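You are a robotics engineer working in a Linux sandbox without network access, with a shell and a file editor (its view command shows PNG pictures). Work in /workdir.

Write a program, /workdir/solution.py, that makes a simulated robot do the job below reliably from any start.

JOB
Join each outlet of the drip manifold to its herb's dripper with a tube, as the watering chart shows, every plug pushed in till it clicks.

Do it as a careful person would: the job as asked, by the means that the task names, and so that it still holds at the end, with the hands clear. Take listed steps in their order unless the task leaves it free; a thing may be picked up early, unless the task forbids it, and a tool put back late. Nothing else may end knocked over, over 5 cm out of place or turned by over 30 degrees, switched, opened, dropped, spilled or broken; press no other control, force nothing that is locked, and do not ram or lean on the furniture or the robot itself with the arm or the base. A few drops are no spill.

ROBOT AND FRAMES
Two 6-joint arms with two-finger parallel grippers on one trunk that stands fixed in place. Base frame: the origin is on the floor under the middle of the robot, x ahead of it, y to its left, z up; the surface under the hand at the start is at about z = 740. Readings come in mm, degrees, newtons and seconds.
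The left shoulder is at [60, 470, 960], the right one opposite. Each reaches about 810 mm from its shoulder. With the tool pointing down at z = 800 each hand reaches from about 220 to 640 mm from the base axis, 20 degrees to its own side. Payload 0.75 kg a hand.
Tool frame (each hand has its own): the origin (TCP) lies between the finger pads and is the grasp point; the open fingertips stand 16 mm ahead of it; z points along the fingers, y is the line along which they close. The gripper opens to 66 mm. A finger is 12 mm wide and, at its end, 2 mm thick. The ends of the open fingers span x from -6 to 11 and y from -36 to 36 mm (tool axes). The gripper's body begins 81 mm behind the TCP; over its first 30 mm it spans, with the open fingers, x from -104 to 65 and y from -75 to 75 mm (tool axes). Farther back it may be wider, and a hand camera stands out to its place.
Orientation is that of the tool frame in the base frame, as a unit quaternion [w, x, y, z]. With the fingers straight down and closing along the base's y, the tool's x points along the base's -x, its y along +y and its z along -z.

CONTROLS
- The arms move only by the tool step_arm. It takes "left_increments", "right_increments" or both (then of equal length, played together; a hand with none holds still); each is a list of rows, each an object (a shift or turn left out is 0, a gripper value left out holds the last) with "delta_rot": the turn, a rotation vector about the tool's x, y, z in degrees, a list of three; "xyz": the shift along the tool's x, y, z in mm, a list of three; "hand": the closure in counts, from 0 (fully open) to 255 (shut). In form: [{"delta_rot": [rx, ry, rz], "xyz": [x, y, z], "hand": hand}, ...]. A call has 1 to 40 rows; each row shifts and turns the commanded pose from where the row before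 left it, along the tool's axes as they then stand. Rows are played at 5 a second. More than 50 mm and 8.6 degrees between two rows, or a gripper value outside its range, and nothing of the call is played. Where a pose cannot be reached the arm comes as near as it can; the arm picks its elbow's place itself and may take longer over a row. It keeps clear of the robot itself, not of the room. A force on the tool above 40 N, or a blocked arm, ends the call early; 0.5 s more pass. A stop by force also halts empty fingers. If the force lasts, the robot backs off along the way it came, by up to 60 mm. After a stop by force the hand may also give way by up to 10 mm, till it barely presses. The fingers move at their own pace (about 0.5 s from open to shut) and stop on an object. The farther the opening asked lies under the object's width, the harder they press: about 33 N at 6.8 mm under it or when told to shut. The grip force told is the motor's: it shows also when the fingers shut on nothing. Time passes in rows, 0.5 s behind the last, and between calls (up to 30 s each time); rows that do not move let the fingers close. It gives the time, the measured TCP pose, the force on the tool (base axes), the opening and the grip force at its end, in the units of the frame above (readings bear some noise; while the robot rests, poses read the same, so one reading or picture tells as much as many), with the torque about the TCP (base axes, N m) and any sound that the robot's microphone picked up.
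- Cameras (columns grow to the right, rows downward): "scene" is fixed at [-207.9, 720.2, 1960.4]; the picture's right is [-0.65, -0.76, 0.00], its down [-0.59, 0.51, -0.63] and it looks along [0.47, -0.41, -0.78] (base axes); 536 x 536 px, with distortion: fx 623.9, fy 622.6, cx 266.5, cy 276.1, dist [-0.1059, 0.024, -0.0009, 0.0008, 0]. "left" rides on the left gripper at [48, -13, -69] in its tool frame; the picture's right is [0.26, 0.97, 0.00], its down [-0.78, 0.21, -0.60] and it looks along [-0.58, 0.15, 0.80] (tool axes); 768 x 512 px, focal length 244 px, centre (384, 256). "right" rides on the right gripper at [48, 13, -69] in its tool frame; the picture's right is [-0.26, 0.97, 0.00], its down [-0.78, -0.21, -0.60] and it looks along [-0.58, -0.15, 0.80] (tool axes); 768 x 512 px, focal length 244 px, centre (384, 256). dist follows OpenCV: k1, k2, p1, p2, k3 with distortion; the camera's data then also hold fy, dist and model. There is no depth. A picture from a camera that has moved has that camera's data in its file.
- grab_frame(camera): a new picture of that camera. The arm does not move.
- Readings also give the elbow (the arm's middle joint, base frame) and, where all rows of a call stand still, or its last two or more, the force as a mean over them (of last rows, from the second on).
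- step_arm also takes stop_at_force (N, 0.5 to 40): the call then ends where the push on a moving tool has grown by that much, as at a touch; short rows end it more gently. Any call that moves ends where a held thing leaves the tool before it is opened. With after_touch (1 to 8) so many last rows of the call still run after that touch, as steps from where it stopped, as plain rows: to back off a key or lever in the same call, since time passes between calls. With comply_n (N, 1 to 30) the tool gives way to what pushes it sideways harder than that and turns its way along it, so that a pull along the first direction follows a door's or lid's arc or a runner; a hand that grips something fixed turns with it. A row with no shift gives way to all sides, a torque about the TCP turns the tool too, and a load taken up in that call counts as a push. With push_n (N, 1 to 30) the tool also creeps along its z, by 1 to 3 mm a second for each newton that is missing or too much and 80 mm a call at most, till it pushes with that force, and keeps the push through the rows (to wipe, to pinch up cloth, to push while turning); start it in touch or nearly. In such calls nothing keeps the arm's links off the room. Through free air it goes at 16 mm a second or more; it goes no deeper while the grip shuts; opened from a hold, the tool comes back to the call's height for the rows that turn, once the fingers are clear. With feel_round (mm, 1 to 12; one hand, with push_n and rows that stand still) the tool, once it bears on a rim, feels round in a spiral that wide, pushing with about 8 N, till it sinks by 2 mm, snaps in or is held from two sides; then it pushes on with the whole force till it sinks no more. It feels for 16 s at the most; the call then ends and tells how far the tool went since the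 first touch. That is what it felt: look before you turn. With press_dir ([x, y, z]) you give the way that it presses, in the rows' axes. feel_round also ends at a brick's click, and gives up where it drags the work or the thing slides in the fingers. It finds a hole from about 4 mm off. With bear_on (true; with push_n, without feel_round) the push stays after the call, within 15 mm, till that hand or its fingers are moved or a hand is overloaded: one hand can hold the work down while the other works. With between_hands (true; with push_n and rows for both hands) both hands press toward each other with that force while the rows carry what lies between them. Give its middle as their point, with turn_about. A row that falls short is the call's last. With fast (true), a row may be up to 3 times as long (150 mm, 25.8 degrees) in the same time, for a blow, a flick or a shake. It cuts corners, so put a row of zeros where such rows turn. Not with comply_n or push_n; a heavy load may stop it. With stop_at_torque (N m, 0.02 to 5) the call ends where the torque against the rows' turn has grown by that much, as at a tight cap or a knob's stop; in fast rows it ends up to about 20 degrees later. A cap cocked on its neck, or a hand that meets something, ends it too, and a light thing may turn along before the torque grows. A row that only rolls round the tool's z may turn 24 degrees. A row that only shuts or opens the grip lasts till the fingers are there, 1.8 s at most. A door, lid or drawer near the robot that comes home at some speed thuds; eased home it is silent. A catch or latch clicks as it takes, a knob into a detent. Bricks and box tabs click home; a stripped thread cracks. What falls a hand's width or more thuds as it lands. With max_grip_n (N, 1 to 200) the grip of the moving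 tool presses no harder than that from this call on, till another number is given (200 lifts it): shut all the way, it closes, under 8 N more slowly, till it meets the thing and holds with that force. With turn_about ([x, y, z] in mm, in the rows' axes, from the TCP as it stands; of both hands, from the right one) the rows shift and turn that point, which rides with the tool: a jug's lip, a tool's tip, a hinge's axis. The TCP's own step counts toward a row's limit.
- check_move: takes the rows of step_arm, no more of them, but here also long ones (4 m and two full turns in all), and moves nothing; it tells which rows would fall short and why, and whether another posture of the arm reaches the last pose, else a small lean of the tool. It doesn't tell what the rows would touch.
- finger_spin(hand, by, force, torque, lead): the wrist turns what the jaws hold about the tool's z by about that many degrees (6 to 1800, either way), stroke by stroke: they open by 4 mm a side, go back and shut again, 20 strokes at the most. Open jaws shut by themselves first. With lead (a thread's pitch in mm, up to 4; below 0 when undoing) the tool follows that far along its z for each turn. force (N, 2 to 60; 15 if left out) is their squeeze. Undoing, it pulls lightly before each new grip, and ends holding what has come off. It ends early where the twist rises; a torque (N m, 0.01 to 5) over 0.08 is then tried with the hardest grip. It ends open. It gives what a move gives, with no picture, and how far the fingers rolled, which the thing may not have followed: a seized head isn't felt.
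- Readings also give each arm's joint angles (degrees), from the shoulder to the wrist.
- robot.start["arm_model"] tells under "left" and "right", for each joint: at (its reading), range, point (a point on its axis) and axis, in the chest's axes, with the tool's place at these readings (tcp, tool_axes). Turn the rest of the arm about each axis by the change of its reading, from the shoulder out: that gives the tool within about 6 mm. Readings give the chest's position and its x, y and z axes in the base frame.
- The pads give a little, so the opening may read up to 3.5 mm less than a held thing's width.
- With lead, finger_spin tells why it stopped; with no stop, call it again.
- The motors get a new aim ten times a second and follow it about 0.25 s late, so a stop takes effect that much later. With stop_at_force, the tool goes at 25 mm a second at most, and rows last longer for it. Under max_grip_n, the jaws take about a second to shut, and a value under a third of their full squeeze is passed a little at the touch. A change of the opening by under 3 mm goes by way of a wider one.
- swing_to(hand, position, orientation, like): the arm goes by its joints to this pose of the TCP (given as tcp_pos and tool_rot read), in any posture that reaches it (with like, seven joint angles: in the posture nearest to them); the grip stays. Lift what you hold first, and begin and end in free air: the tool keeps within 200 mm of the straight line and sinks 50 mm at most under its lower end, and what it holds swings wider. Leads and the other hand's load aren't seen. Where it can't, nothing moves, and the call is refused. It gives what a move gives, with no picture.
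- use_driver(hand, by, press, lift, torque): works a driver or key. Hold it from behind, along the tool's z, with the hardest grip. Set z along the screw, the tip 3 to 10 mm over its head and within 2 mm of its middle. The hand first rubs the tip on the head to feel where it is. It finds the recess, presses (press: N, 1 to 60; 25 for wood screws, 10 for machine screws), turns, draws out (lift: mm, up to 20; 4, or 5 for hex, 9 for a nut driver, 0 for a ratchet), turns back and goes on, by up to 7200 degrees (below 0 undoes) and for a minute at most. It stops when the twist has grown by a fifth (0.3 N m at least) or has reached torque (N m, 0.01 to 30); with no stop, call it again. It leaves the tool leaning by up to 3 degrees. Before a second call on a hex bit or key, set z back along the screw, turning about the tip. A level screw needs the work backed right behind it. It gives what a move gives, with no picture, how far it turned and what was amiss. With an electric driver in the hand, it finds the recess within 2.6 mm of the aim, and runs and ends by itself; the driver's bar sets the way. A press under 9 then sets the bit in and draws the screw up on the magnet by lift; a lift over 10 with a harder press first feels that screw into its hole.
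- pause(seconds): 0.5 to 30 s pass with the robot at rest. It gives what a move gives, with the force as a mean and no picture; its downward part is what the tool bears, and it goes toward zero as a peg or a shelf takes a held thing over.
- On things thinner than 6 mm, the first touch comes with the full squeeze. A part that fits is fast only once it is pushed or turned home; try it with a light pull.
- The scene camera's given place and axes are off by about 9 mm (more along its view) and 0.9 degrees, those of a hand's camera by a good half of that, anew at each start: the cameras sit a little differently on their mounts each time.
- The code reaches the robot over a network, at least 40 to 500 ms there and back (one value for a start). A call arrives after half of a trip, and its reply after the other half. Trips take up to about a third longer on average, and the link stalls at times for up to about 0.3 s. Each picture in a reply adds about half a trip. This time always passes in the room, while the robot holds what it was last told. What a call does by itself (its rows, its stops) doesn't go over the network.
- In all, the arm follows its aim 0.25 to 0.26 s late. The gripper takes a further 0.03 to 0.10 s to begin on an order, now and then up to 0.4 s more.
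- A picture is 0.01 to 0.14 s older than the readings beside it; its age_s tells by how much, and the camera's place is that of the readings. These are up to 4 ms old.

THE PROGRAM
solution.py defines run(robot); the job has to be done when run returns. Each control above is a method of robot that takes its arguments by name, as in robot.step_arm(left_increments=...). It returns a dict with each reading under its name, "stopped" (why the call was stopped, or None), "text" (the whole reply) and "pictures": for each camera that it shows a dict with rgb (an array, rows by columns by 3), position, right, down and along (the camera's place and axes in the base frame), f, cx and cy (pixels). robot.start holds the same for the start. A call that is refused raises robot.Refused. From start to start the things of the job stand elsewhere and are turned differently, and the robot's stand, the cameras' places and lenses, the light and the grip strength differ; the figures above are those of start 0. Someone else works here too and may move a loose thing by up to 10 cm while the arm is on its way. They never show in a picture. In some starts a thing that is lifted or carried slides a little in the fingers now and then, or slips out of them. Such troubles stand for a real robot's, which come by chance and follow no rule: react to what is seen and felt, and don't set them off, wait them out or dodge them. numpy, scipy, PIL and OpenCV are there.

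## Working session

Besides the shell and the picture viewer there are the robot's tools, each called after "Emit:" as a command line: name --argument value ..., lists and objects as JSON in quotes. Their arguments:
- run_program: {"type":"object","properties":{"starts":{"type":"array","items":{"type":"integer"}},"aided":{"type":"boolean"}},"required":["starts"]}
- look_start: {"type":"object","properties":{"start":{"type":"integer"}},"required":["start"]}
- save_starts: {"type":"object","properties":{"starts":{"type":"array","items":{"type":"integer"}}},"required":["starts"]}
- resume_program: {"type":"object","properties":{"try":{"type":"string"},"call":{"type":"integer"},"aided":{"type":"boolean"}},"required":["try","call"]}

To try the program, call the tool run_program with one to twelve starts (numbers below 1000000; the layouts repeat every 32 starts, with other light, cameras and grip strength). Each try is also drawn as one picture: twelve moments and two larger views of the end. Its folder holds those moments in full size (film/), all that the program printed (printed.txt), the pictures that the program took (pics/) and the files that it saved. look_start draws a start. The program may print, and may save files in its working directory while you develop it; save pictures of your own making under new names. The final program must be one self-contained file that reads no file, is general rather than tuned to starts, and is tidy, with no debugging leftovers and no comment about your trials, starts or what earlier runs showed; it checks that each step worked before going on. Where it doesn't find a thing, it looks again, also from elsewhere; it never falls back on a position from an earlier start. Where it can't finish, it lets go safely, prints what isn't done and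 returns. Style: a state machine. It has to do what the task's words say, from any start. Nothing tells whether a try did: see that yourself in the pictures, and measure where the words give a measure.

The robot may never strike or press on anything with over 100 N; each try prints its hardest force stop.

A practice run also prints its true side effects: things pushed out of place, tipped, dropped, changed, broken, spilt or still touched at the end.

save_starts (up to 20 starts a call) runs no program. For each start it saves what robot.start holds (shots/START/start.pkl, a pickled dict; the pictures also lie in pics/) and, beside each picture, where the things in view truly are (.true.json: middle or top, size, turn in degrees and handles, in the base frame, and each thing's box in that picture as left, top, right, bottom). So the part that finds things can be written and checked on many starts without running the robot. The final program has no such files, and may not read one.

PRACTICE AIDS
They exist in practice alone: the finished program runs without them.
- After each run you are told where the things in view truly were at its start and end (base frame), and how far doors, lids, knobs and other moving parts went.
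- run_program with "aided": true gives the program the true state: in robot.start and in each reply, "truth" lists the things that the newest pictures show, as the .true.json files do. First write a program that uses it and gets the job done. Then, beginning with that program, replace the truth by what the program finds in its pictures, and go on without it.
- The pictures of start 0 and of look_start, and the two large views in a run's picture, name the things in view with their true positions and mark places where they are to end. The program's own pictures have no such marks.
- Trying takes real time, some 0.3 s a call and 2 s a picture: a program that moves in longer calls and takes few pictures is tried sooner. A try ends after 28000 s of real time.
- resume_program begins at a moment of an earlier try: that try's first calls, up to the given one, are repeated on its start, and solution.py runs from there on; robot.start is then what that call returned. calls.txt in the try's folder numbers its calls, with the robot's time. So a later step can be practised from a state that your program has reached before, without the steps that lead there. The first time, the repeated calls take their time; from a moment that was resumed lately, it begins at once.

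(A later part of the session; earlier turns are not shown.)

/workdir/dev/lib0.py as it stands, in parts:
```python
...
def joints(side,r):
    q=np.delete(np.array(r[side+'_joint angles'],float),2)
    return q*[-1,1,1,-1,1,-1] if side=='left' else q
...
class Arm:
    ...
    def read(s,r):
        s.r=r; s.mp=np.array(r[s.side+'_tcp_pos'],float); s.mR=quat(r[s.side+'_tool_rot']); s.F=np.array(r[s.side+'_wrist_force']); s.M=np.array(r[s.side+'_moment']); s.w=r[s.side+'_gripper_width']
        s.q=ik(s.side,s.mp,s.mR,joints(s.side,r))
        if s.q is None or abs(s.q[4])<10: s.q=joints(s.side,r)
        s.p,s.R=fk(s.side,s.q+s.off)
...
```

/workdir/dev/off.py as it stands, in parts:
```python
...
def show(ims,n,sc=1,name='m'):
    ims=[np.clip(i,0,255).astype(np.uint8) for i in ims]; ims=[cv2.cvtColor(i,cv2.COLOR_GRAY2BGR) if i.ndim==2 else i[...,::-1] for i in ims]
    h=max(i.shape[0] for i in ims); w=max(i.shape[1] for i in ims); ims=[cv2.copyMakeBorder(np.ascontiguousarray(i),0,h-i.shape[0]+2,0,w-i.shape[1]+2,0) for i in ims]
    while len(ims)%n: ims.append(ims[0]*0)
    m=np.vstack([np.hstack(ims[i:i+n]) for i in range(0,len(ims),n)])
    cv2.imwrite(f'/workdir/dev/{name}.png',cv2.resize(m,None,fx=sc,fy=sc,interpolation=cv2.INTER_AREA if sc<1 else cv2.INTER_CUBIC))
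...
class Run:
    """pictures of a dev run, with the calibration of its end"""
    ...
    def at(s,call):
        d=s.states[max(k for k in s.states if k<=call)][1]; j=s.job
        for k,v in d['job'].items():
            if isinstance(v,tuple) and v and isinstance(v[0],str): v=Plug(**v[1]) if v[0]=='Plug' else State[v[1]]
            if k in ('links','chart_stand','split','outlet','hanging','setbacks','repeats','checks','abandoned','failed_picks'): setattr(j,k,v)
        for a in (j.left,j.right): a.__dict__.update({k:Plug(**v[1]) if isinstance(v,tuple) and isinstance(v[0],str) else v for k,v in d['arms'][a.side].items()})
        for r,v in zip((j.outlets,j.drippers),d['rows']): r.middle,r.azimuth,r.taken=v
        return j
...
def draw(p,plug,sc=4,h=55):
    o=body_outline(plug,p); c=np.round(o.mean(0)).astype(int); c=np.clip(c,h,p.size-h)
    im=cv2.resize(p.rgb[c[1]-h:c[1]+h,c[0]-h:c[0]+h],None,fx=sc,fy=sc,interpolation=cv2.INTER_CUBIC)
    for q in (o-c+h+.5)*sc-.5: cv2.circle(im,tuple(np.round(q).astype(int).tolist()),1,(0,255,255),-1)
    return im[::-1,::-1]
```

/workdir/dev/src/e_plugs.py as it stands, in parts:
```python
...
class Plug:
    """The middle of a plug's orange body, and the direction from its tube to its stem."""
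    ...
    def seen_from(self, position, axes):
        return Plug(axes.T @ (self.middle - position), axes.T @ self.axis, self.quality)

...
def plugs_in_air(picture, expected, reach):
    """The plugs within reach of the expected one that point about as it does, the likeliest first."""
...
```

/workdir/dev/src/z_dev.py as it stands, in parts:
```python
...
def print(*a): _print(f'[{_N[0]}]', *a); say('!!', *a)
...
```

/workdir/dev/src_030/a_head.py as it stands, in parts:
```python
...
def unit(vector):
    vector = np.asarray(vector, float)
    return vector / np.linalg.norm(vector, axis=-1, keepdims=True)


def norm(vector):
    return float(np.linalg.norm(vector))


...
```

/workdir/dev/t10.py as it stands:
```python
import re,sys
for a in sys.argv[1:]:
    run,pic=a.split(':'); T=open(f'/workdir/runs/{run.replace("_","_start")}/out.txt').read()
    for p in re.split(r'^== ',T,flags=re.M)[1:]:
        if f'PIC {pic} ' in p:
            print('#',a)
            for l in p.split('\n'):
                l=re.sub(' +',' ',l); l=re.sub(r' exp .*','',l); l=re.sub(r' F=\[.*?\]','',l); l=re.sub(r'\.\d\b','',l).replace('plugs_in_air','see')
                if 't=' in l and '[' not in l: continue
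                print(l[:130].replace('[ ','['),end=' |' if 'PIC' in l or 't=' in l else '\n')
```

View /workdir/dev/m.png

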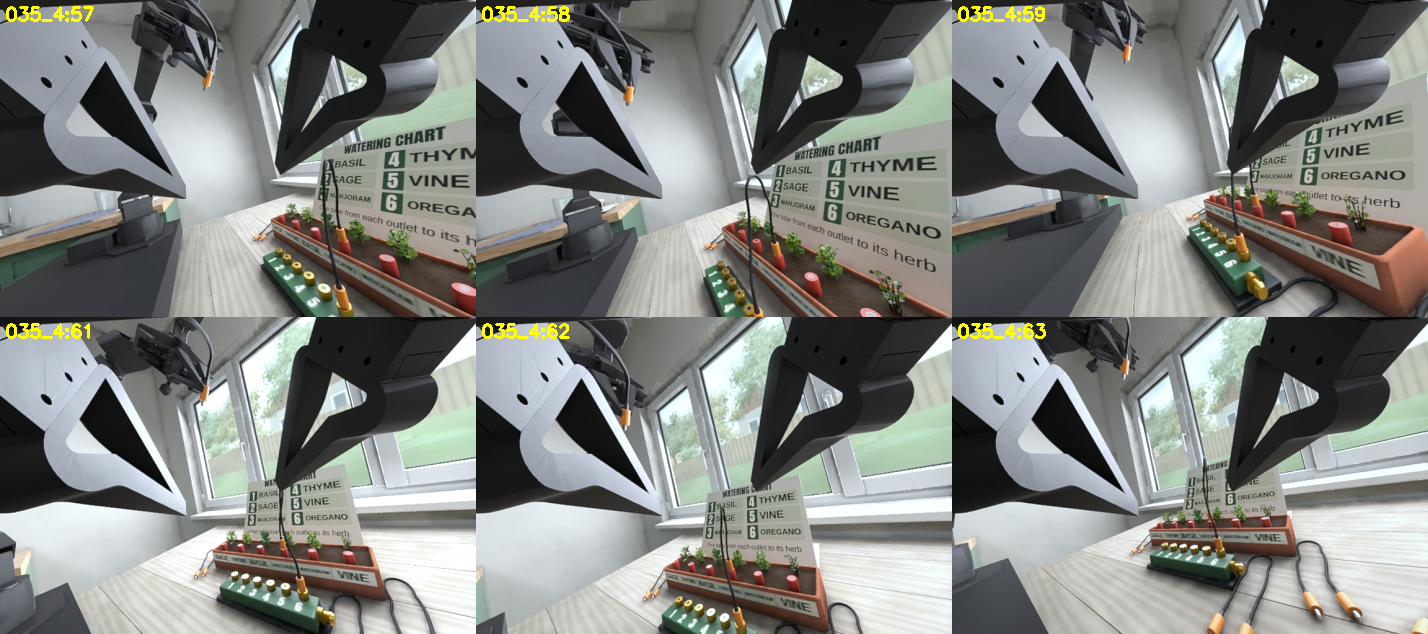

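```bash
cd /workdir/dev; python takes.py 035 x; python takes.py 035 | wc -l;  python takes.py 030 x; python takes.py 030 | wc -l; cat > t22.py <<'E'
# side view lean vs truth
import re,glob,sys,numpy as np
for run in sys.argv[1:]:
  R=[]
  for f in sorted(glob.glob(f'/workdir/runs/{run}_start*/out.txt')):
    for p in re.split(r'^== ',open(f).read(),flags=re.M)[1:]:
        if not p.startswith('TAKE'): continue
        head=p.split('merged')[0]
        v=re.findall(r'PIC (\d+) (\w+)(.*)\n\s+plugs_in_air \[(.*?)\] \[(.*?)\] q=([\d.]+)',head)
        if len(v)<3 or 'merged' not in p: continue
        pic,side,tr,pos,ax,q=v[-2]; pos=np.fromstring(pos,sep=' '); ax=np.fromstring(ax,sep=' ')
        T=[np.array(eval(t)) for t in re.findall(r'\(.*?\)',tr)]
        if not T: continue
        t=min(T,key=lambda t:np.linalg.norm(t[:3]-pos))
        lean=np.degrees(np.arccos(-ax[2]/np.linalg.norm(ax)))
        R.append((len(v)>3,round(lean),t[3],round(np.linalg.norm(t[:3]-pos))))
  R=np.array(R)
  for far in (1,0):
    r=R[R[:,0]==far]; e=np.abs(r[:,1]-r[:,2]); print(run,'far' if far else 'near',len(r),'lean err pct',np.percentile(e,[50,80,90,97]).round(),'true',np.percentile(r[:,2],[50,80,97]).round(),'pos',np.percentile(r[:,3],[50,90,97]).round())
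E
python t22.py 030 035
```

```text
0 SWA gP r104 n=19 [302 15 958] [ 27 -14] lean 18 -> the fingers have not shut on
4 FET gP r17 n=15 [400 25 954] [3 2] lean 2 -> the fingers have not shut on
4 FET gP r49 n=15 [412 -20 933] [-59 -1] lean 36 -> the hanging plug is not seen
4 REC gP r56 n=9 [408 -19 825] [17 9] lean 11 -> no hanging plug is found
4 REC gP r60 n=9  -> no hanging plug is found
4 REC gP r64 n=9 [382 73 851] [-16 9] lean 11 -> no hanging plug is found
4 UNP gP l115 n=9 [399 14 819] [ 38 -10] lean 23 -> no hanging plug is found
4 REC gP l119 n=11 [340 -85 922] [ 34 -50] lean 37 -> the hanging plug is not seen
4 REC gP l124 n=9  -> no hanging plug is found
4 REC gP l128 n=9  -> no hanging plug is found
13 FET gP r17 n=13 [380 -12 933] [-11 21] lean 14 -> the hanging plug is not seen
13 REC gP r23 n=25 [372 138 933] [-36 25] lean 26 -> the hanging plug does not co
20 REC gP r39 n=27 [361 4 937] [16 67] lean 43 -> the hanging plug does not co
23 REC gP None n=10  -> the fingers have not shut on
23 REC gP None n=10  -> the fingers have not shut on
23 REC gP None n=10  -> the fingers have not shut on
23 SWA gP r52 n=17 [398 -15 955] [-52 -30] lean 37 -> the hanging plug is not seen
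23 REC gP r60 n=9  -> no hanging plug is found
23 REC gP r64 n=0  -> no hanging plug is found
24 FET gP r62 n=15 [304 -14 950] [-6 1] lean 3 -> the fingers have not shut on
25 FET gP r30 n=19 [468 -12 947] [-1 16] lean 9 -> the hanging plug is not seen
25 REC gP r39 n=23 [325 -22 911] [-22 -1] lean 13 -> the hanging plug does not co
25 FET gP r78 n=13 [392 -15 930] [ 3 22] lean 13 -> the hanging plug is not seen
25 REC gP r84 n=9  -> no hanging plug is found
25 REC gP r88 n=9  -> no hanging plug is found
25 REC gP r92 n=9  -> no hanging plug is found
25 FET gP r101 n=13 [397 -6 933] [ 1 22] lean 13 -> the hanging plug is not seen
25 REC gP r107 n=21 [462 52 930] [16 10] lean 11 -> the hanging plug is not seen
25 SWA gP r128 n=0 [379 14 891] [-2 -6] lean 4 -> the hanging plug is not seen
26 FET gP r80 n=19 [417 14 939] [-27 18] lean 19 -> the hanging plug is not seen
26 REC gP r89 n=19 [392 40 903] [-6 16] lean 10 -> the fingers have not shut on
85
0 SWA gP l76 n=16 [275 -9 954] [-13 33] lean 21 -> the hanging plug is not seen
0 REC gP l83 n=11 [375 -66 941] [ -9 100] lean 88 -> the hanging plug is not seen
2 FET gP r17 n=19 [408 1 942] [-9 17] lean 11 -> the plug does not come betwe
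2 REC gP r26 n=16 [414 27 946] [-12 16] lean 12 -> the hanging plug is not seen
5 FET gP l111 n=13 [336 -93 993] [-39 -27] lean 28 -> the hanging plug is not seen
5 REC gP l117 n=8 [341 -86 994] [-21 70] lean 47 -> the left hand does not get a
13 FET gP r30 n=15 [349 -30 940] [-42 56] lean 45 -> the plug sits badly between 
13 SWA gP l76 n=3 [319 16 987] [ 29 -45] lean 32 -> two tubes hang from the hand
13 FET gP l141 n=19 [420 -3 929] [55 10] lean 34 -> the plug does not come betwe
13 INS gT l165 n=13 [361 210 906] [21 34] lean 23 -> the hanging plug is not seen
13 REC gT l170 n=13 [364 210 903] [20 20] lean 16 -> the hanging plug is not seen
15 SWA gP l40 n=18 [333 12 964] [-25 -17] lean 18 -> the hanging plug is not seen
15 REC gP l48 n=22 [350 8 959] [-31 -10] lean 19 -> the hanging plug is not seen
15 FET gP r76 n=17 [359 -7 933] [-76 42] lean 61 -> the plug sits badly between 
15 SWA gP l92 n=3 [275 -22 979] [-24 31] lean 23 -> two tubes hang from the hand
15 FET gP l101 n=19 [381 18 934] [ 4 -18] lean 11 -> the plug does not come betwe
15 REC gP l110 n=22 [398 -2 935] [ 0 -21] lean 12 -> the hanging plug is not seen
15 FET gT l138 n=13 [ 345 6 1012] [-1 8] lean 5 -> the hanging plug is not seen
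15 REC gT l144 n=18 [350 -12 980] [-17 25] lean 18 -> the hanging plug is not seen
15 REC gT l152 n=20 [ 330 15 1024] [-17 39] lean 25 -> the hanging plug is not seen
15 REC gT l161 n=22 [358 -36 970] [-36 17] lean 23 -> the hanging plug is not seen
15 INS gT l183 n=16 [349 162 910] [38 36] lean 32 -> a move was stopped: stopped 
17 SWA gT l141 n=19 [354 -39 944] [-34 -10] lean 21 -> the plug does not come betwe
19 FET gP r32 n=19 [386 -12 936] [ 3 17] lean 10 -> the plug does not come betwe
19 REC gP r41 n=11 [402 10 942] [ 0 11] lean 6 -> the hanging plug is not seen
19 REC gP r46 n=24 [372 -10 957] [ 7 16] lean 10 -> the hanging plug is not seen
19 REC gP r57 n=18 [379 68 891] [-5 14] lean 9 -> the hanging plug is not seen
19 FET gT r93 n=22 [349 4 972] [-6 12] lean 8 -> the hanging plug is not seen
20 FET gT l71 n=9  -> no hanging plug is found
20 REC gT l75 n=27 [420 -85 993] [ 9 42] lean 26 -> the hanging plug does not co
20 REC gT l88 n=27 [396 -71 996] [17 35] lean 23 -> the hanging plug does not co
20 REC gT l101 n=15 [ 426 -31 1009] [ -6 -22] lean 13 -> the hanging plug is not seen
20 FET gT l131 n=19 [350 -2 967] [-10 -12] lean 9 -> the plug does not come betwe
20 FET gT l159 n=17 [357 -99 913] [-75 62] lean 77 -> the hanging plug is not seen
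20 REC gT l167 n=17 [374 -98 916] [-91 5] lean 66 -> the hanging plug is not seen
20 REC gT l175 n=24 [ 358 13 1100] [ 74 -67] lean 90 -> the hanging plug is not seen
20 REC gT l186 n=11 [403 -36 971] [-62 62] lean 61 -> the hanging plug is not seen
20 FET gT l196 n=9 [ 357 -7 1092] [20 50] lean 33 -> two tubes hang from the hand
20 INS gT l220 n=13 [370 195 908] [13 18] lean 13 -> the hanging plug is not seen
22 FET gT r48 n=3 [344 -2 968] [ 1 14] lean 8 -> two tubes hang from the hand
22 FET gT l93 n=13 [344 2 985] [ 2 24] lean 14 -> the hanging plug is not seen
22 REC gT l99 n=21 [356 -21 957] [-31 19] lean 21 -> the plug sits badly between 
22 INS gT l118 n=14 [389 143 912] [58 0] lean 36 -> the fingers have not shut on
172
030 far 99 lean err pct [ 2.  4.  5. 41.] true [14. 24. 57.] pos [ 5.  8. 10.]
030 near 32 lean err pct [1. 3. 5. 6.] true [13. 25. 36.] pos [ 4.  6. 12.]
035 far 51 lean err pct [ 3. 10. 13. 15.] true [14. 19. 40.] pos [ 8. 14. 18.]
035 near 2 lean err pct [2. 3. 3. 3.] true [13. 14. 14.] pos [4. 5. 5.]
```

```bash
cd /workdir/dev; python t10.py 035_4:17 035_24:62 035_0:104 035_13:17 035_25:30 035_25:78 035_25:101 035_26:80 | cut -c1-260
```

```text
# 035_4:17
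TAKE call 42 outlet 5 real 82
43 t=54 r1 [338 -253 1032] w=66 |44 t=56 r8 [233 -39 986] w=66 |45 PIC 17 right (405, 27, 953, 6) (334, 66, 1171, 36) | see [434 40 946] [-45 -13 -88] q=0.86; [436. 41. 946] [-45 -15 -88] q=0.86
46 PIC 18 right (405, 26, 953, 5) (334, 66, 1171, 36) | see [431. 37. 946.] [-55 -17 -82] q=0.89; [430 36 946. ] [-54 -17 -82] q=0.89; [432 37 945] [-54 -14 -83] q=0.86
48 PIC 19 right (405, 26, 953, 5) (334, 66, 1171, 36) | see [431 36 945] [-50 -15 -85] q=0.86; [431 36 945] [-50 -16 -85] q=0.86; [429 36. 945] [-47 -14 -87] q=0.86
49 t=60 r7 [371 20 954] w=66 |50 PIC 20 right (405, 26, 953, 5) (334, 66, 1171, 36) | see [408 27 953] [-33 -9 -94] q=0.94; [407 27 953] [-33 -10 -94] q=0.92; [414 30 952] [-38 -11 -92] q=0.81
51 t=65 r20 [405 5 969] w=66 |52 PIC 21 right (405, 26, 952, 5) (334, 65, 1172, 36) | see [399 23 954] [6 4 -100] q=0.83; [399 23 954] [6 4 -100] q=0.83; [399 23 954] [5 4 -100] q=0.83
 merged [400 25 954] [3 2 -100] q=1.00
53 t=66 r1 [405 6 969] w=44 |54 t=69 r9 [403 23 960] w=44 |55 PIC 22 right (404, 24, 951, 5) (334, 65, 1172, 36) | see [399 22 952] [5 4 -100] q=0.94; [399 22 952] [5 4 -100] q=0.92; [399 22 952] [5 3 -100] q=0.92
 merged [400 24 952] [3 2 -100] q=1.00
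56 t=70 r1 [404 23 960] w=9 |57 PIC 23 right (405, 24, 951, 5) (334, 65, 1172, 36) | plug_in_hand [10 -0 1] pitch 63 q=0.72
!! TAKE: the fingers have not shut on the plug

# 035_24:62
TAKE call 364 outlet 4 real 916
365 t=469 r1 [339 -255 1036] w=65 |366 t=471 r8 [244 -45 992] w=65 |367 PIC 62 right (324, 60, 1174, 37) (294, -19, 951, 6) | see [296 -16 953] [2 12 -99] q=0.75; [296 -16 953] [3 12 -99] q=0.72; [295 -17 953] [2 11 -99] q=0.69
368 PIC 63 right (324, 60, 1174, 37) (294, -19, 951, 6) | see [296 -16 952] [-5 10 -99] q=0.81; [296 -16 952] [-5 10 -99] q=0.81; [296. -16 953] [-2 10 -99] q=0.78
370 PIC 64 right (324, 60, 1174, 37) (294, -19, 951, 6) | see [296 -16 953] [2 12 -99] q=0.78; [295 -17 953] [4 12 -99] q=0.78; [295 -17 953] [4 12 -99] q=0.75
371 t=474 r2 [242 -38 969] w=65 |372 PIC 65 right (324, 60, 1174, 37) (294, -19, 951, 6) | see [296 -16 952] [-8 8 -99] q=0.89; [294 -17. 953] [5 12 -99] q=0.75; [294 -17 953] [6 12 -99] q=0.72
373 t=481 r30 [278 -35 961] w=65 |374 PIC 66 right (323, 59, 1175, 37) (297, -26, 946, 4) | see [301 -19 948] [-12 -11 -99] q=0.97; [300 -21 948] [-2 6 -100] q=0.94; [300 -21 948] [-3 6 -100] q=0.89
 merged [304 -14 949] [-6 1 -100] q=1.00
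375 t=483 r1 [279 -34 961] w=44 |376 t=484 r4 [295 -12 959] w=44 |377 PIC 67 right (323, 59, 1175, 37) (297, -26, 946, 4) | see [300 -21 948] [-4 6 -100] q=0.97; [300 -21 948. ] [-4 5 -100] q=0.97; [300 -21 948. ] [-3 6 -100] q=0.97
 merged [303 -14 949] [-3 8 -100] q=1.00
378 t=486 r1 [295 -11 959] w=9 |379 PIC 68 right (323, 59, 1175, 37) (299, -27, 946, 3) | plug_in_hand [9 -0 -0] pitch 58 q=0.61
!! TAKE: the fingers have not shut on the plug

# 035_0:104
TAKE call 673 outlet 4 real 1738
674 t=918 r1 [337 -244 1030] w=65 |675 t=921 r10 [244 -78 989] w=65 |676 PIC 104 right (295, 18, 958, 16) (324, 76, 1187, 29) | see [299. 14 960] [20 -21 -96] q=0.86; [299. 14. 961.] [20 -21 -96] q=0.86
677 PIC 105 right (295, 18, 958, 16) (325, 76, 1187, 29) | see [298 12 961] [23 -17 -96] q=0.83; [298 12 961] [23 -17 -96] q=0.83; [298. 12 961] [23 -16 -96] q=0.83
679 PIC 106 right (295, 18, 958, 16) (325, 76, 1187, 29) | see [298 13 961] [22 -19 -96] q=0.86; [298 13 961] [22 -19 -96] q=0.86; [298 13 961] [21 -19 -96] q=0.83
680 t=925 r3 [250 -29 967] w=65 |681 PIC 107 right (295, 18, 958, 16) (325, 76, 1187, 29) | see [300 15 960] [16 -24 -96] q=0.81; [300 15 960] [16 -24 -96] q=0.78; [300 15 960] [16 -25 -96] q=0.78
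682 t=931 r25 [299 -6 979] w=65 |683 PIC 108 right (299, 15, 956, 18) (325, 76, 1188, 29) | see [301 10 958] [27 -11 -96] q=0.97; [301 10 958] [27 -12 -96] q=0.97; [301 10 958] [27 -12 -95] q=0.97
 merged [302 15 958] [27 -14 -95] q=1.00
684 t=933 r1 [301 -5 979] w=44 |685 t=935 r5 [303 15 968] w=44 |686 PIC 109 right (300, 17, 956, 18) (325, 76, 1188, 29) | see [302 12 959] [26 -16 -95] q=0.97; [302 12 959] [26 -16 -95] q=0.97; [302 12 959] [26 -16 -95] q=0.94
 merged [302 16 959] [25 -17 -95] q=1.00
687 t=936 r1 [302 16 966] w=44 |688 PIC 110 right (300, 17, 956, 18) (325, 76, 1188, 29) | see [302 12 959. ] [26 -17 -95] q=0.97; [302 12 959. ] [26 -17 -95] q=0.97; [302 12 959. ] [26 -17 -95] q=0.97
 merged [302 16 959] [25 -17 -95] q=1.00
689 t=938 r1 [303 18 969] w=44 |690 PIC 111 right (300, 15, 957, 18) (325, 76, 1188, 29) | see [302 11 959] [26 -18 -95] q=1.00; [302 11 959] [26 -18 -95] q=1.00; [302 11 959] [26 -18 -95] q=1.00
 merged [302 15 959] [25 -17 -95] q=1.00
691 t=939 r1 [303 18 971] w=9 |692 PIC 112 right (299, 16, 958, 14) (325, 76, 1188, 29) | plug_in_hand [7 -0 0] pitch 68 q=0.64
!! TAKE: the fingers have not shut on the plug

# 035_13:17
TAKE call 42 outlet 5 real 89
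43 t=54 r1 [339 -254 1032] w=66 |44 t=56 r9 [235 -40 992] w=66 |45 PIC 17 right (369, -16, 935, 12) (323, 64, 1170, 37) | see [379 -11 933] [-11 21 -97] q=0.86; [375. -13 934] [-6 23 -97] q=0.83
46 PIC 18 right (370, -16, 935, 12) (323, 64, 1170, 37) | see [382 -11 932] [-10 20 -97] q=0.86; [379. -12 933] [-6 22 -97] q=0.81; [381 -11 932] [-8 20 -98] q=0.81
48 PIC 19 right (374, -15, 934, 13) (323, 64, 1170, 37) | see [380 -11 933] [-8 20 -98] q=0.83; [382. -11 933] [-9 18 -98] q=0.81; [378 -12 934] [-4 19 -98] q=0.69
49 t=60 r5 [322 -32 948] w=66 |50 PIC 20 right (374, -15, 934, 13) (323, 64, 1170, 37) | see [382 -9. 934] [-10 18 -98] q=0.92; [382 -8 934] [-9 19 -98] q=0.92; [382 -9. 934. ] [-11 18 -98] q=0.89
51 t=66 r29 [362 -28 936] w=66 |52 PIC 21 right (374, -173, 979, 23) (323, 63, 1170, 37) | see
54 PIC 22 right (369, -165, 975, 15) (323, 63, 1170, 37) | see
!! TAKE: the hanging plug is not seen

# 035_25:30
TAKE call 72 outlet 5 real 143
73 t=93 r1 [338 -254 1031] w=66 |74 t=96 r9 [240 -41 994] w=66 |75 PIC 30 right (420, -28, 954, 18) (324, 57, 1176, 37) | see [467 -12 946] [-1 16 -99] q=0.89; [468 -12 947. ] [2 16 -99] q=0.86
76 PIC 31 right (413, -26, 951, 17) (324, 57, 1176, 37) | see [456 -12. 944] [0 18 -98] q=0.94; [456. -12. 944] [0 17 -99] q=0.94; [456 -12. 944] [-1 16 -99] q=0.92
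78 PIC 32 right (394, -23, 945, 15) (324, 56, 1176, 37) | see [424 -9 939] [1 20 -98] q=0.75; [424 -9 939] [2 20 -98] q=0.75
80 PIC 33 right (385, -22, 942, 14) (324, 56, 1176, 37) | see [414 -8 936] [-2 21 -98] q=0.89; [413 -8 936] [-2 21 -98] q=0.83
82 PIC 34 right (382, -22, 941, 14) (324, 56, 1176, 37) | see [405 -9 934] [-12 14 -98] q=0.89; [405 -9 934] [-8 15 -99] q=0.86
84 PIC 35 right (382, -22, 941, 14) (324, 56, 1176, 37) | see [404 -9 935] [-8 15 -99] q=0.86; [405 -9 935] [-7 15 -99] q=0.83
85 t=103 r5 [350 -31 951] w=66 |86 PIC 36 right (382, -22, 941, 14) (324, 56, 1176, 37) | see [388 -11 940] [-5 17 -98] q=0.72; [387 -12 940] [-3 22 -97] q=0.72; [392 -9 940. ] [1 18 -98] q=0.58
87 t=110 r29 [363 -28 940] w=66 |88 PIC 37 right (370, -163, 980, 12) (324, 55, 1176, 37) | see
90 PIC 38 right (371, -166, 981, 14) (324, 55, 1176, 37) | see
!! TAKE: the hanging plug is not seen

# 035_25:78
TAKE call 324 outlet 2 real 737
325 t=397 r1 [339 -262 1037] w=66 |326 t=400 r9 [242 -42 992] w=66 |327 PIC 78 right (376, -25, 933, 12) (326, 59, 1171, 38) | see [392 -14 929] [3 22 -97] q=0.86; [392 -14 929] [3 22 -97] q=0.83
328 PIC 79 right (377, -24, 933, 12) (326, 59, 1171, 38) | see [397 -13 928] [-4 22 -97] q=0.86; [397 -13 928. ] [-4 22 -97] q=0.83; [398 -12 927] [-7 21 -98] q=0.83
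330 PIC 80 right (380, -22, 933, 13) (326, 59, 1171, 38) | see [402 -10 927] [-4 20 -98] q=0.89; [401 -10 927] [-4 20 -98] q=0.86; [402. -10 927] [-4 20 -98] q=0.86
331 t=403 r5 [346 -30 942] w=66 |332 PIC 81 right (380, -22, 933, 13) (326, 59, 1171, 38) | see [386. -12 933] [-12 16 -98] q=0.86; [386. -12 933] [-9 16 -98] q=0.83; [386 -12 933] [-10 17 -98] q=0.78
333 t=410 r29 [362 -30 936] w=65 |334 PIC 82 right (430, -114, 965, 50) (324, 56, 1170, 38) | see
336 PIC 83 right (430, -114, 965, 50) (324, 56, 1170, 38) | see
!! TAKE: the hanging plug is not seen

# 035_25:101
TAKE call 403 outlet 2 real 969
404 t=508 r1 [345 -258 1028] w=66 |405 t=510 r9 [242 -42 996] w=66 |406 PIC 101 right (379, -18, 937, 14) (321, 56, 1171, 39) | see [396 -6 933] [1 22 -97] q=0.83; [398 -5 932] [-3 22 -98] q=0.83; [356 -47 822] [72 31 -62] q=0.44
407 PIC 102 right (380, -18, 937, 14) (321, 56, 1171, 39) | see [399 -6 931] [-5 22 -97] q=0.81; [399 -6 931] [-2 23 -97] q=0.81; [392 -8 933] [4 25 -97] q=0.75
409 PIC 103 right (380, -18, 937, 14) (321, 56, 1171, 39) | see [399. -6 932] [-1 23 -97] q=0.78; [397 -6 932] [0 22 -98] q=0.75; [397 -6 932] [0 22 -98] q=0.75
410 t=514 r5 [341 -27 946] w=66 |411 PIC 104 right (380, -18, 937, 14) (321, 55, 1172, 39) | see [386 -8 937] [-6 23 -97] q=0.86; [386. -8 937. ] [-6 22 -97] q=0.72; [385 -9 937] [-2 20 -98] q=0.69
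412 t=521 r30 [362 -26 937] w=66 |413 PIC 105 right (371, -178, 977, 23) (321, 55, 1172, 39) | see
415 PIC 106 right (366, -168, 972, 14) (321, 55, 1172, 39) | see
!! TAKE: the hanging plug is not seen

# 035_26:80
TAKE call 475 outlet 2 real 1200
476 t=673 r1 [329 -252 1032] w=66 |477 t=675 r8 [246 -54 977] w=66 |478 PIC 80 right (408, 10, 943, 20) (317, 65, 1168, 38) | see [417 14 938] [-27 18 -95] q=0.75; [413 12 940] [0 30 -95] q=0.69; [377 -17 838] [45 -85 -28] q=0.72
479 PIC 81 right (362, -33, 926, 8) (318, 65, 1168, 38) | see [389 -34 924] [-15 10 -98] q=0.83; [389 -34 924] [-14 10 -98] q=0.81
481 PIC 82 right (400, -9, 937, 17) (318, 65, 1169, 38) | see [440 -3 930. ] [-47 10 -87] q=0.92; [441. -3 930] [-56 7 -83] q=0.92
483 PIC 83 right (383, -10, 932, 14) (318, 65, 1169, 38) | see [405 -8 928] [-18 16 -97] q=0.83; [405 -8 928] [-21 16 -96] q=0.78
485 PIC 84 right (378, -10, 930, 14) (318, 65, 1169, 38) | see [400 -8 926. ] [-41 14 -90] q=0.81; [391 -10 928. ] [-31 16 -94] q=0.75
487 PIC 85 right (378, -10, 930, 14) (318, 65, 1169, 38) | see [396 -9. 926] [-31 17 -94] q=0.81; [396 -9 926] [-34 15 -93] q=0.78
488 t=685 r5 [349 -44 930] w=66 |489 PIC 86 right (378, -10, 930, 14) (318, 64, 1169, 38) | see [389 -10 930] [-37 2 -93] q=0.92; [389 -10 930] [-40 1 -92] q=0.86; [389 -10 930] [-38 1 -92] q=0.83
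490 t=691 r24 [387 -36 948] w=66 |491 PIC 87 right (450, -105, 974, 10) (318, 64, 1169, 38) | see
493 PIC 88 right (451, -95, 975, 10) (318, 64, 1169, 38) | see
!! TAKE: the hanging plug is not seen
```

```bash
cd /workdir/dev; cat > t23.py <<'E'
exec(open('off.py').read())
import re
np.set_printoptions(precision=0)
ims=[]
for f in sorted(glob.glob(f'/workdir/runs/{sys.argv[1]}_start*/out.txt')):
    name=f.split('/')[-2]; r=None
    for p in re.split(r'^== ',open(f).read(),flags=re.M)[1:]:
        if not (p.startswith('TAKE') and 'is not seen' in p): continue
        r=r or Run(name)
        v=re.findall(r'PIC (\d+) (\w+)(.*)\n\s+plugs_in_air (.*?)exp \[(.*?)\] \[(.*?)\]',p)
        pic,side,tr,_,pos,ax=v[-2]; e=Plug(np.fromstring(pos,sep=' '),unit(np.fromstring(ax,sep=' ')))
        P=r.pic(int(pic)); r.at(P.call); P=r.pic(int(pic)); out=plugs_in_air(P,e,30)
        T=min(P.truth,key=lambda t:norm(t['centre']-e.middle),default=None)
        print(name[9:],pic,side[0],'n',p.count('merged'),'exp',e.middle,e.axis*100,'true',T and (np.array(T['centre'])-e.middle,T['tilt']),'new',[(o.middle-e.middle,round(o.quality,2)) for o in out[:1]],'tool',e.seen_from(P.tool_position,P.tool_axes).middle,'j',P.joints[2:5])
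        ims.append(draw(P,e,1.6,90))
show(ims,6)
E
python t23.py 030
```

```text
0 81 l n 1 exp [275.  -9. 954.] [-13.  33. -94.] true (array([ 20., -39.,   4.]), 19) new [] tool [ 4. -1.  6.] j [ 96. -27.  41.]
0 86 l n 0 exp [375. -62. 941.] [ -1.  89. -45.] true (array([-87.,  60.,   8.]), 20) new [] tool [-26.   3.  56.] j [ 60. -57.  78.]
13 168 l n 1 exp [361. 210. 906.] [ 21.  34. -92.] true (array([-2., -1., -2.]), 24) new [(array([ 0., -1., -1.]), 0.83)] tool [ 6. -1.  5.] j [127. -53.  33.]
13 173 l n 1 exp [364. 210. 903.] [ 20.  20. -96.] true (array([-2., -1., -2.]), 15) new [(array([ 0., -0., -0.]), 0.94)] tool [ 6. -1.  5.] j [130. -71.  38.]
15 46 l n 2 exp [332.  -4. 970.] [-25. -15. -96.] true (array([ -8., -28.,  15.]), 15) new [] tool [ 5. -4.  7.] j [105. -91.  38.]
15 56 l n 4 exp [360. -17. 962.] [-37.  -6. -93.] true (array([ 19.,  23., -14.]), 23) new [] tool [ 6. -4.  7.] j [ 93. -76.  42.]
15 118 l n 4 exp [396. -44. 958.] [  -2.   -8. -100.] true (array([ 18., -35.,  17.]), 15) new [] tool [-2. -3.  7.] j [ 88. -77.  34.]
15 142 l n 0 exp [ 347.    8. 1012.] [  4.  11. -99.] true (array([37., -9., -3.]), 28) new [] tool [-9. -3. 26.] j [100. -50.  36.]
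15 150 l n 2 exp [353. -38. 981.] [-35.  20. -91.] true (array([ 24., -28.,   9.]), 26) new [] tool [ 6. -1.  5.] j [ 75. -43.  51.]
15 159 l n 2 exp [ 343.   -7. 1037.] [-41.  71. -57.] true (array([ 53., -61.,  14.]), 38) new [] tool [ 7. -5.  5.] j [ 30. -17.  98.]
15 169 l n 4 exp [ 367.  -62. 1016.] [-25.  20. -95.] true (array([ 14., -17.,  25.]), 17) new [] tool [ 5. -3.  4.] j [ 63. -37.  55.]
19 44 r n 0 exp [402.  10. 942.] [   0.    6. -100.] true (array([-3., -1., -3.]), 10) new [(array([ 0., -0., -1.]), 0.78)] tool [-27.   1.  57.] j [63. 59. 81.]
19 55 r n 4 exp [378.  38. 977.] [ -3.  16. -99.] true (array([21., 15., 12.]), 12) new [] tool [3. 1. 8.] j [95. 88. 36.]
19 63 r n 2 exp [375.  75. 895.] [ -4.  13. -99.] true (array([-4., 29., 10.]), 11) new [] tool [3. 2. 7.] j [90. 98. 32.]
19 101 r n 4 exp [335.  37. 993.] [-24.  28. -93.] true (array([ 17., -38., -23.]), 10) new [] tool [8. 1. 7.] j [102. 103.  40.]
2 31 r n 1 exp [414.  27. 946.] [-12.  16. -98.] true (array([ 6., 38.,  8.]), 4) new [] tool [8. 1. 5.] j [88. 90. 41.]
20 106 l n 0 exp [399. -53. 967.] [-59.  -4. -81.] true (array([-92.,   8., 149.]), 15) new [] tool [-22.  -1.  55.] j [ 49. -56.  81.]
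20 165 l n 0 exp [372. -51. 922.] [-60.  51. -62.] true (array([  71.,   44., -122.]), 1) new [] tool [-26.  -1.  55.] j [ 65. -58.  74.]
20 173 l n 0 exp [ 371. -106.  914.] [-69.  -1. -72.] true (array([  72.,   99., -114.]), 0) new [] tool [-35.  -4.  56.] j [ 48. -56.  74.]
20 184 l n 0 exp [ 363.    4. 1128.] [ 68. -72.  -9.] true (array([-32., -92.,  21.]), 40) new [] tool [-7. -1. 25.] j [ 103. -137.   86.]
20 189 l n 0 exp [396. -48. 966.] [-54.  30. -79.] true (array([  47.,   41., -166.]), 0) new [] tool [-24.  -1.  54.] j [ 52. -56.  81.]
20 223 l n 1 exp [370. 195. 908.] [ 13.  18. -98.] true (array([-4.,  0., -2.]), 11) new [(array([-0., -0., -1.]), 0.83)] tool [ 7. -0.  5.] j [126. -68.  40.]
22 97 l n 0 exp [345.   4. 986.] [ -1.  14. -99.] true (array([ 42., -11.,   6.]), 27) new [] tool [-9.  1. 29.] j [100. -51.  34.]
5 115 l n 0 exp [ 353. -131.  958.] [-64. -72. -26.] true (array([ 1., 80., 29.]), 65) new [] tool [-11.  -4.  26.] j [  79. -141.   72.]
```

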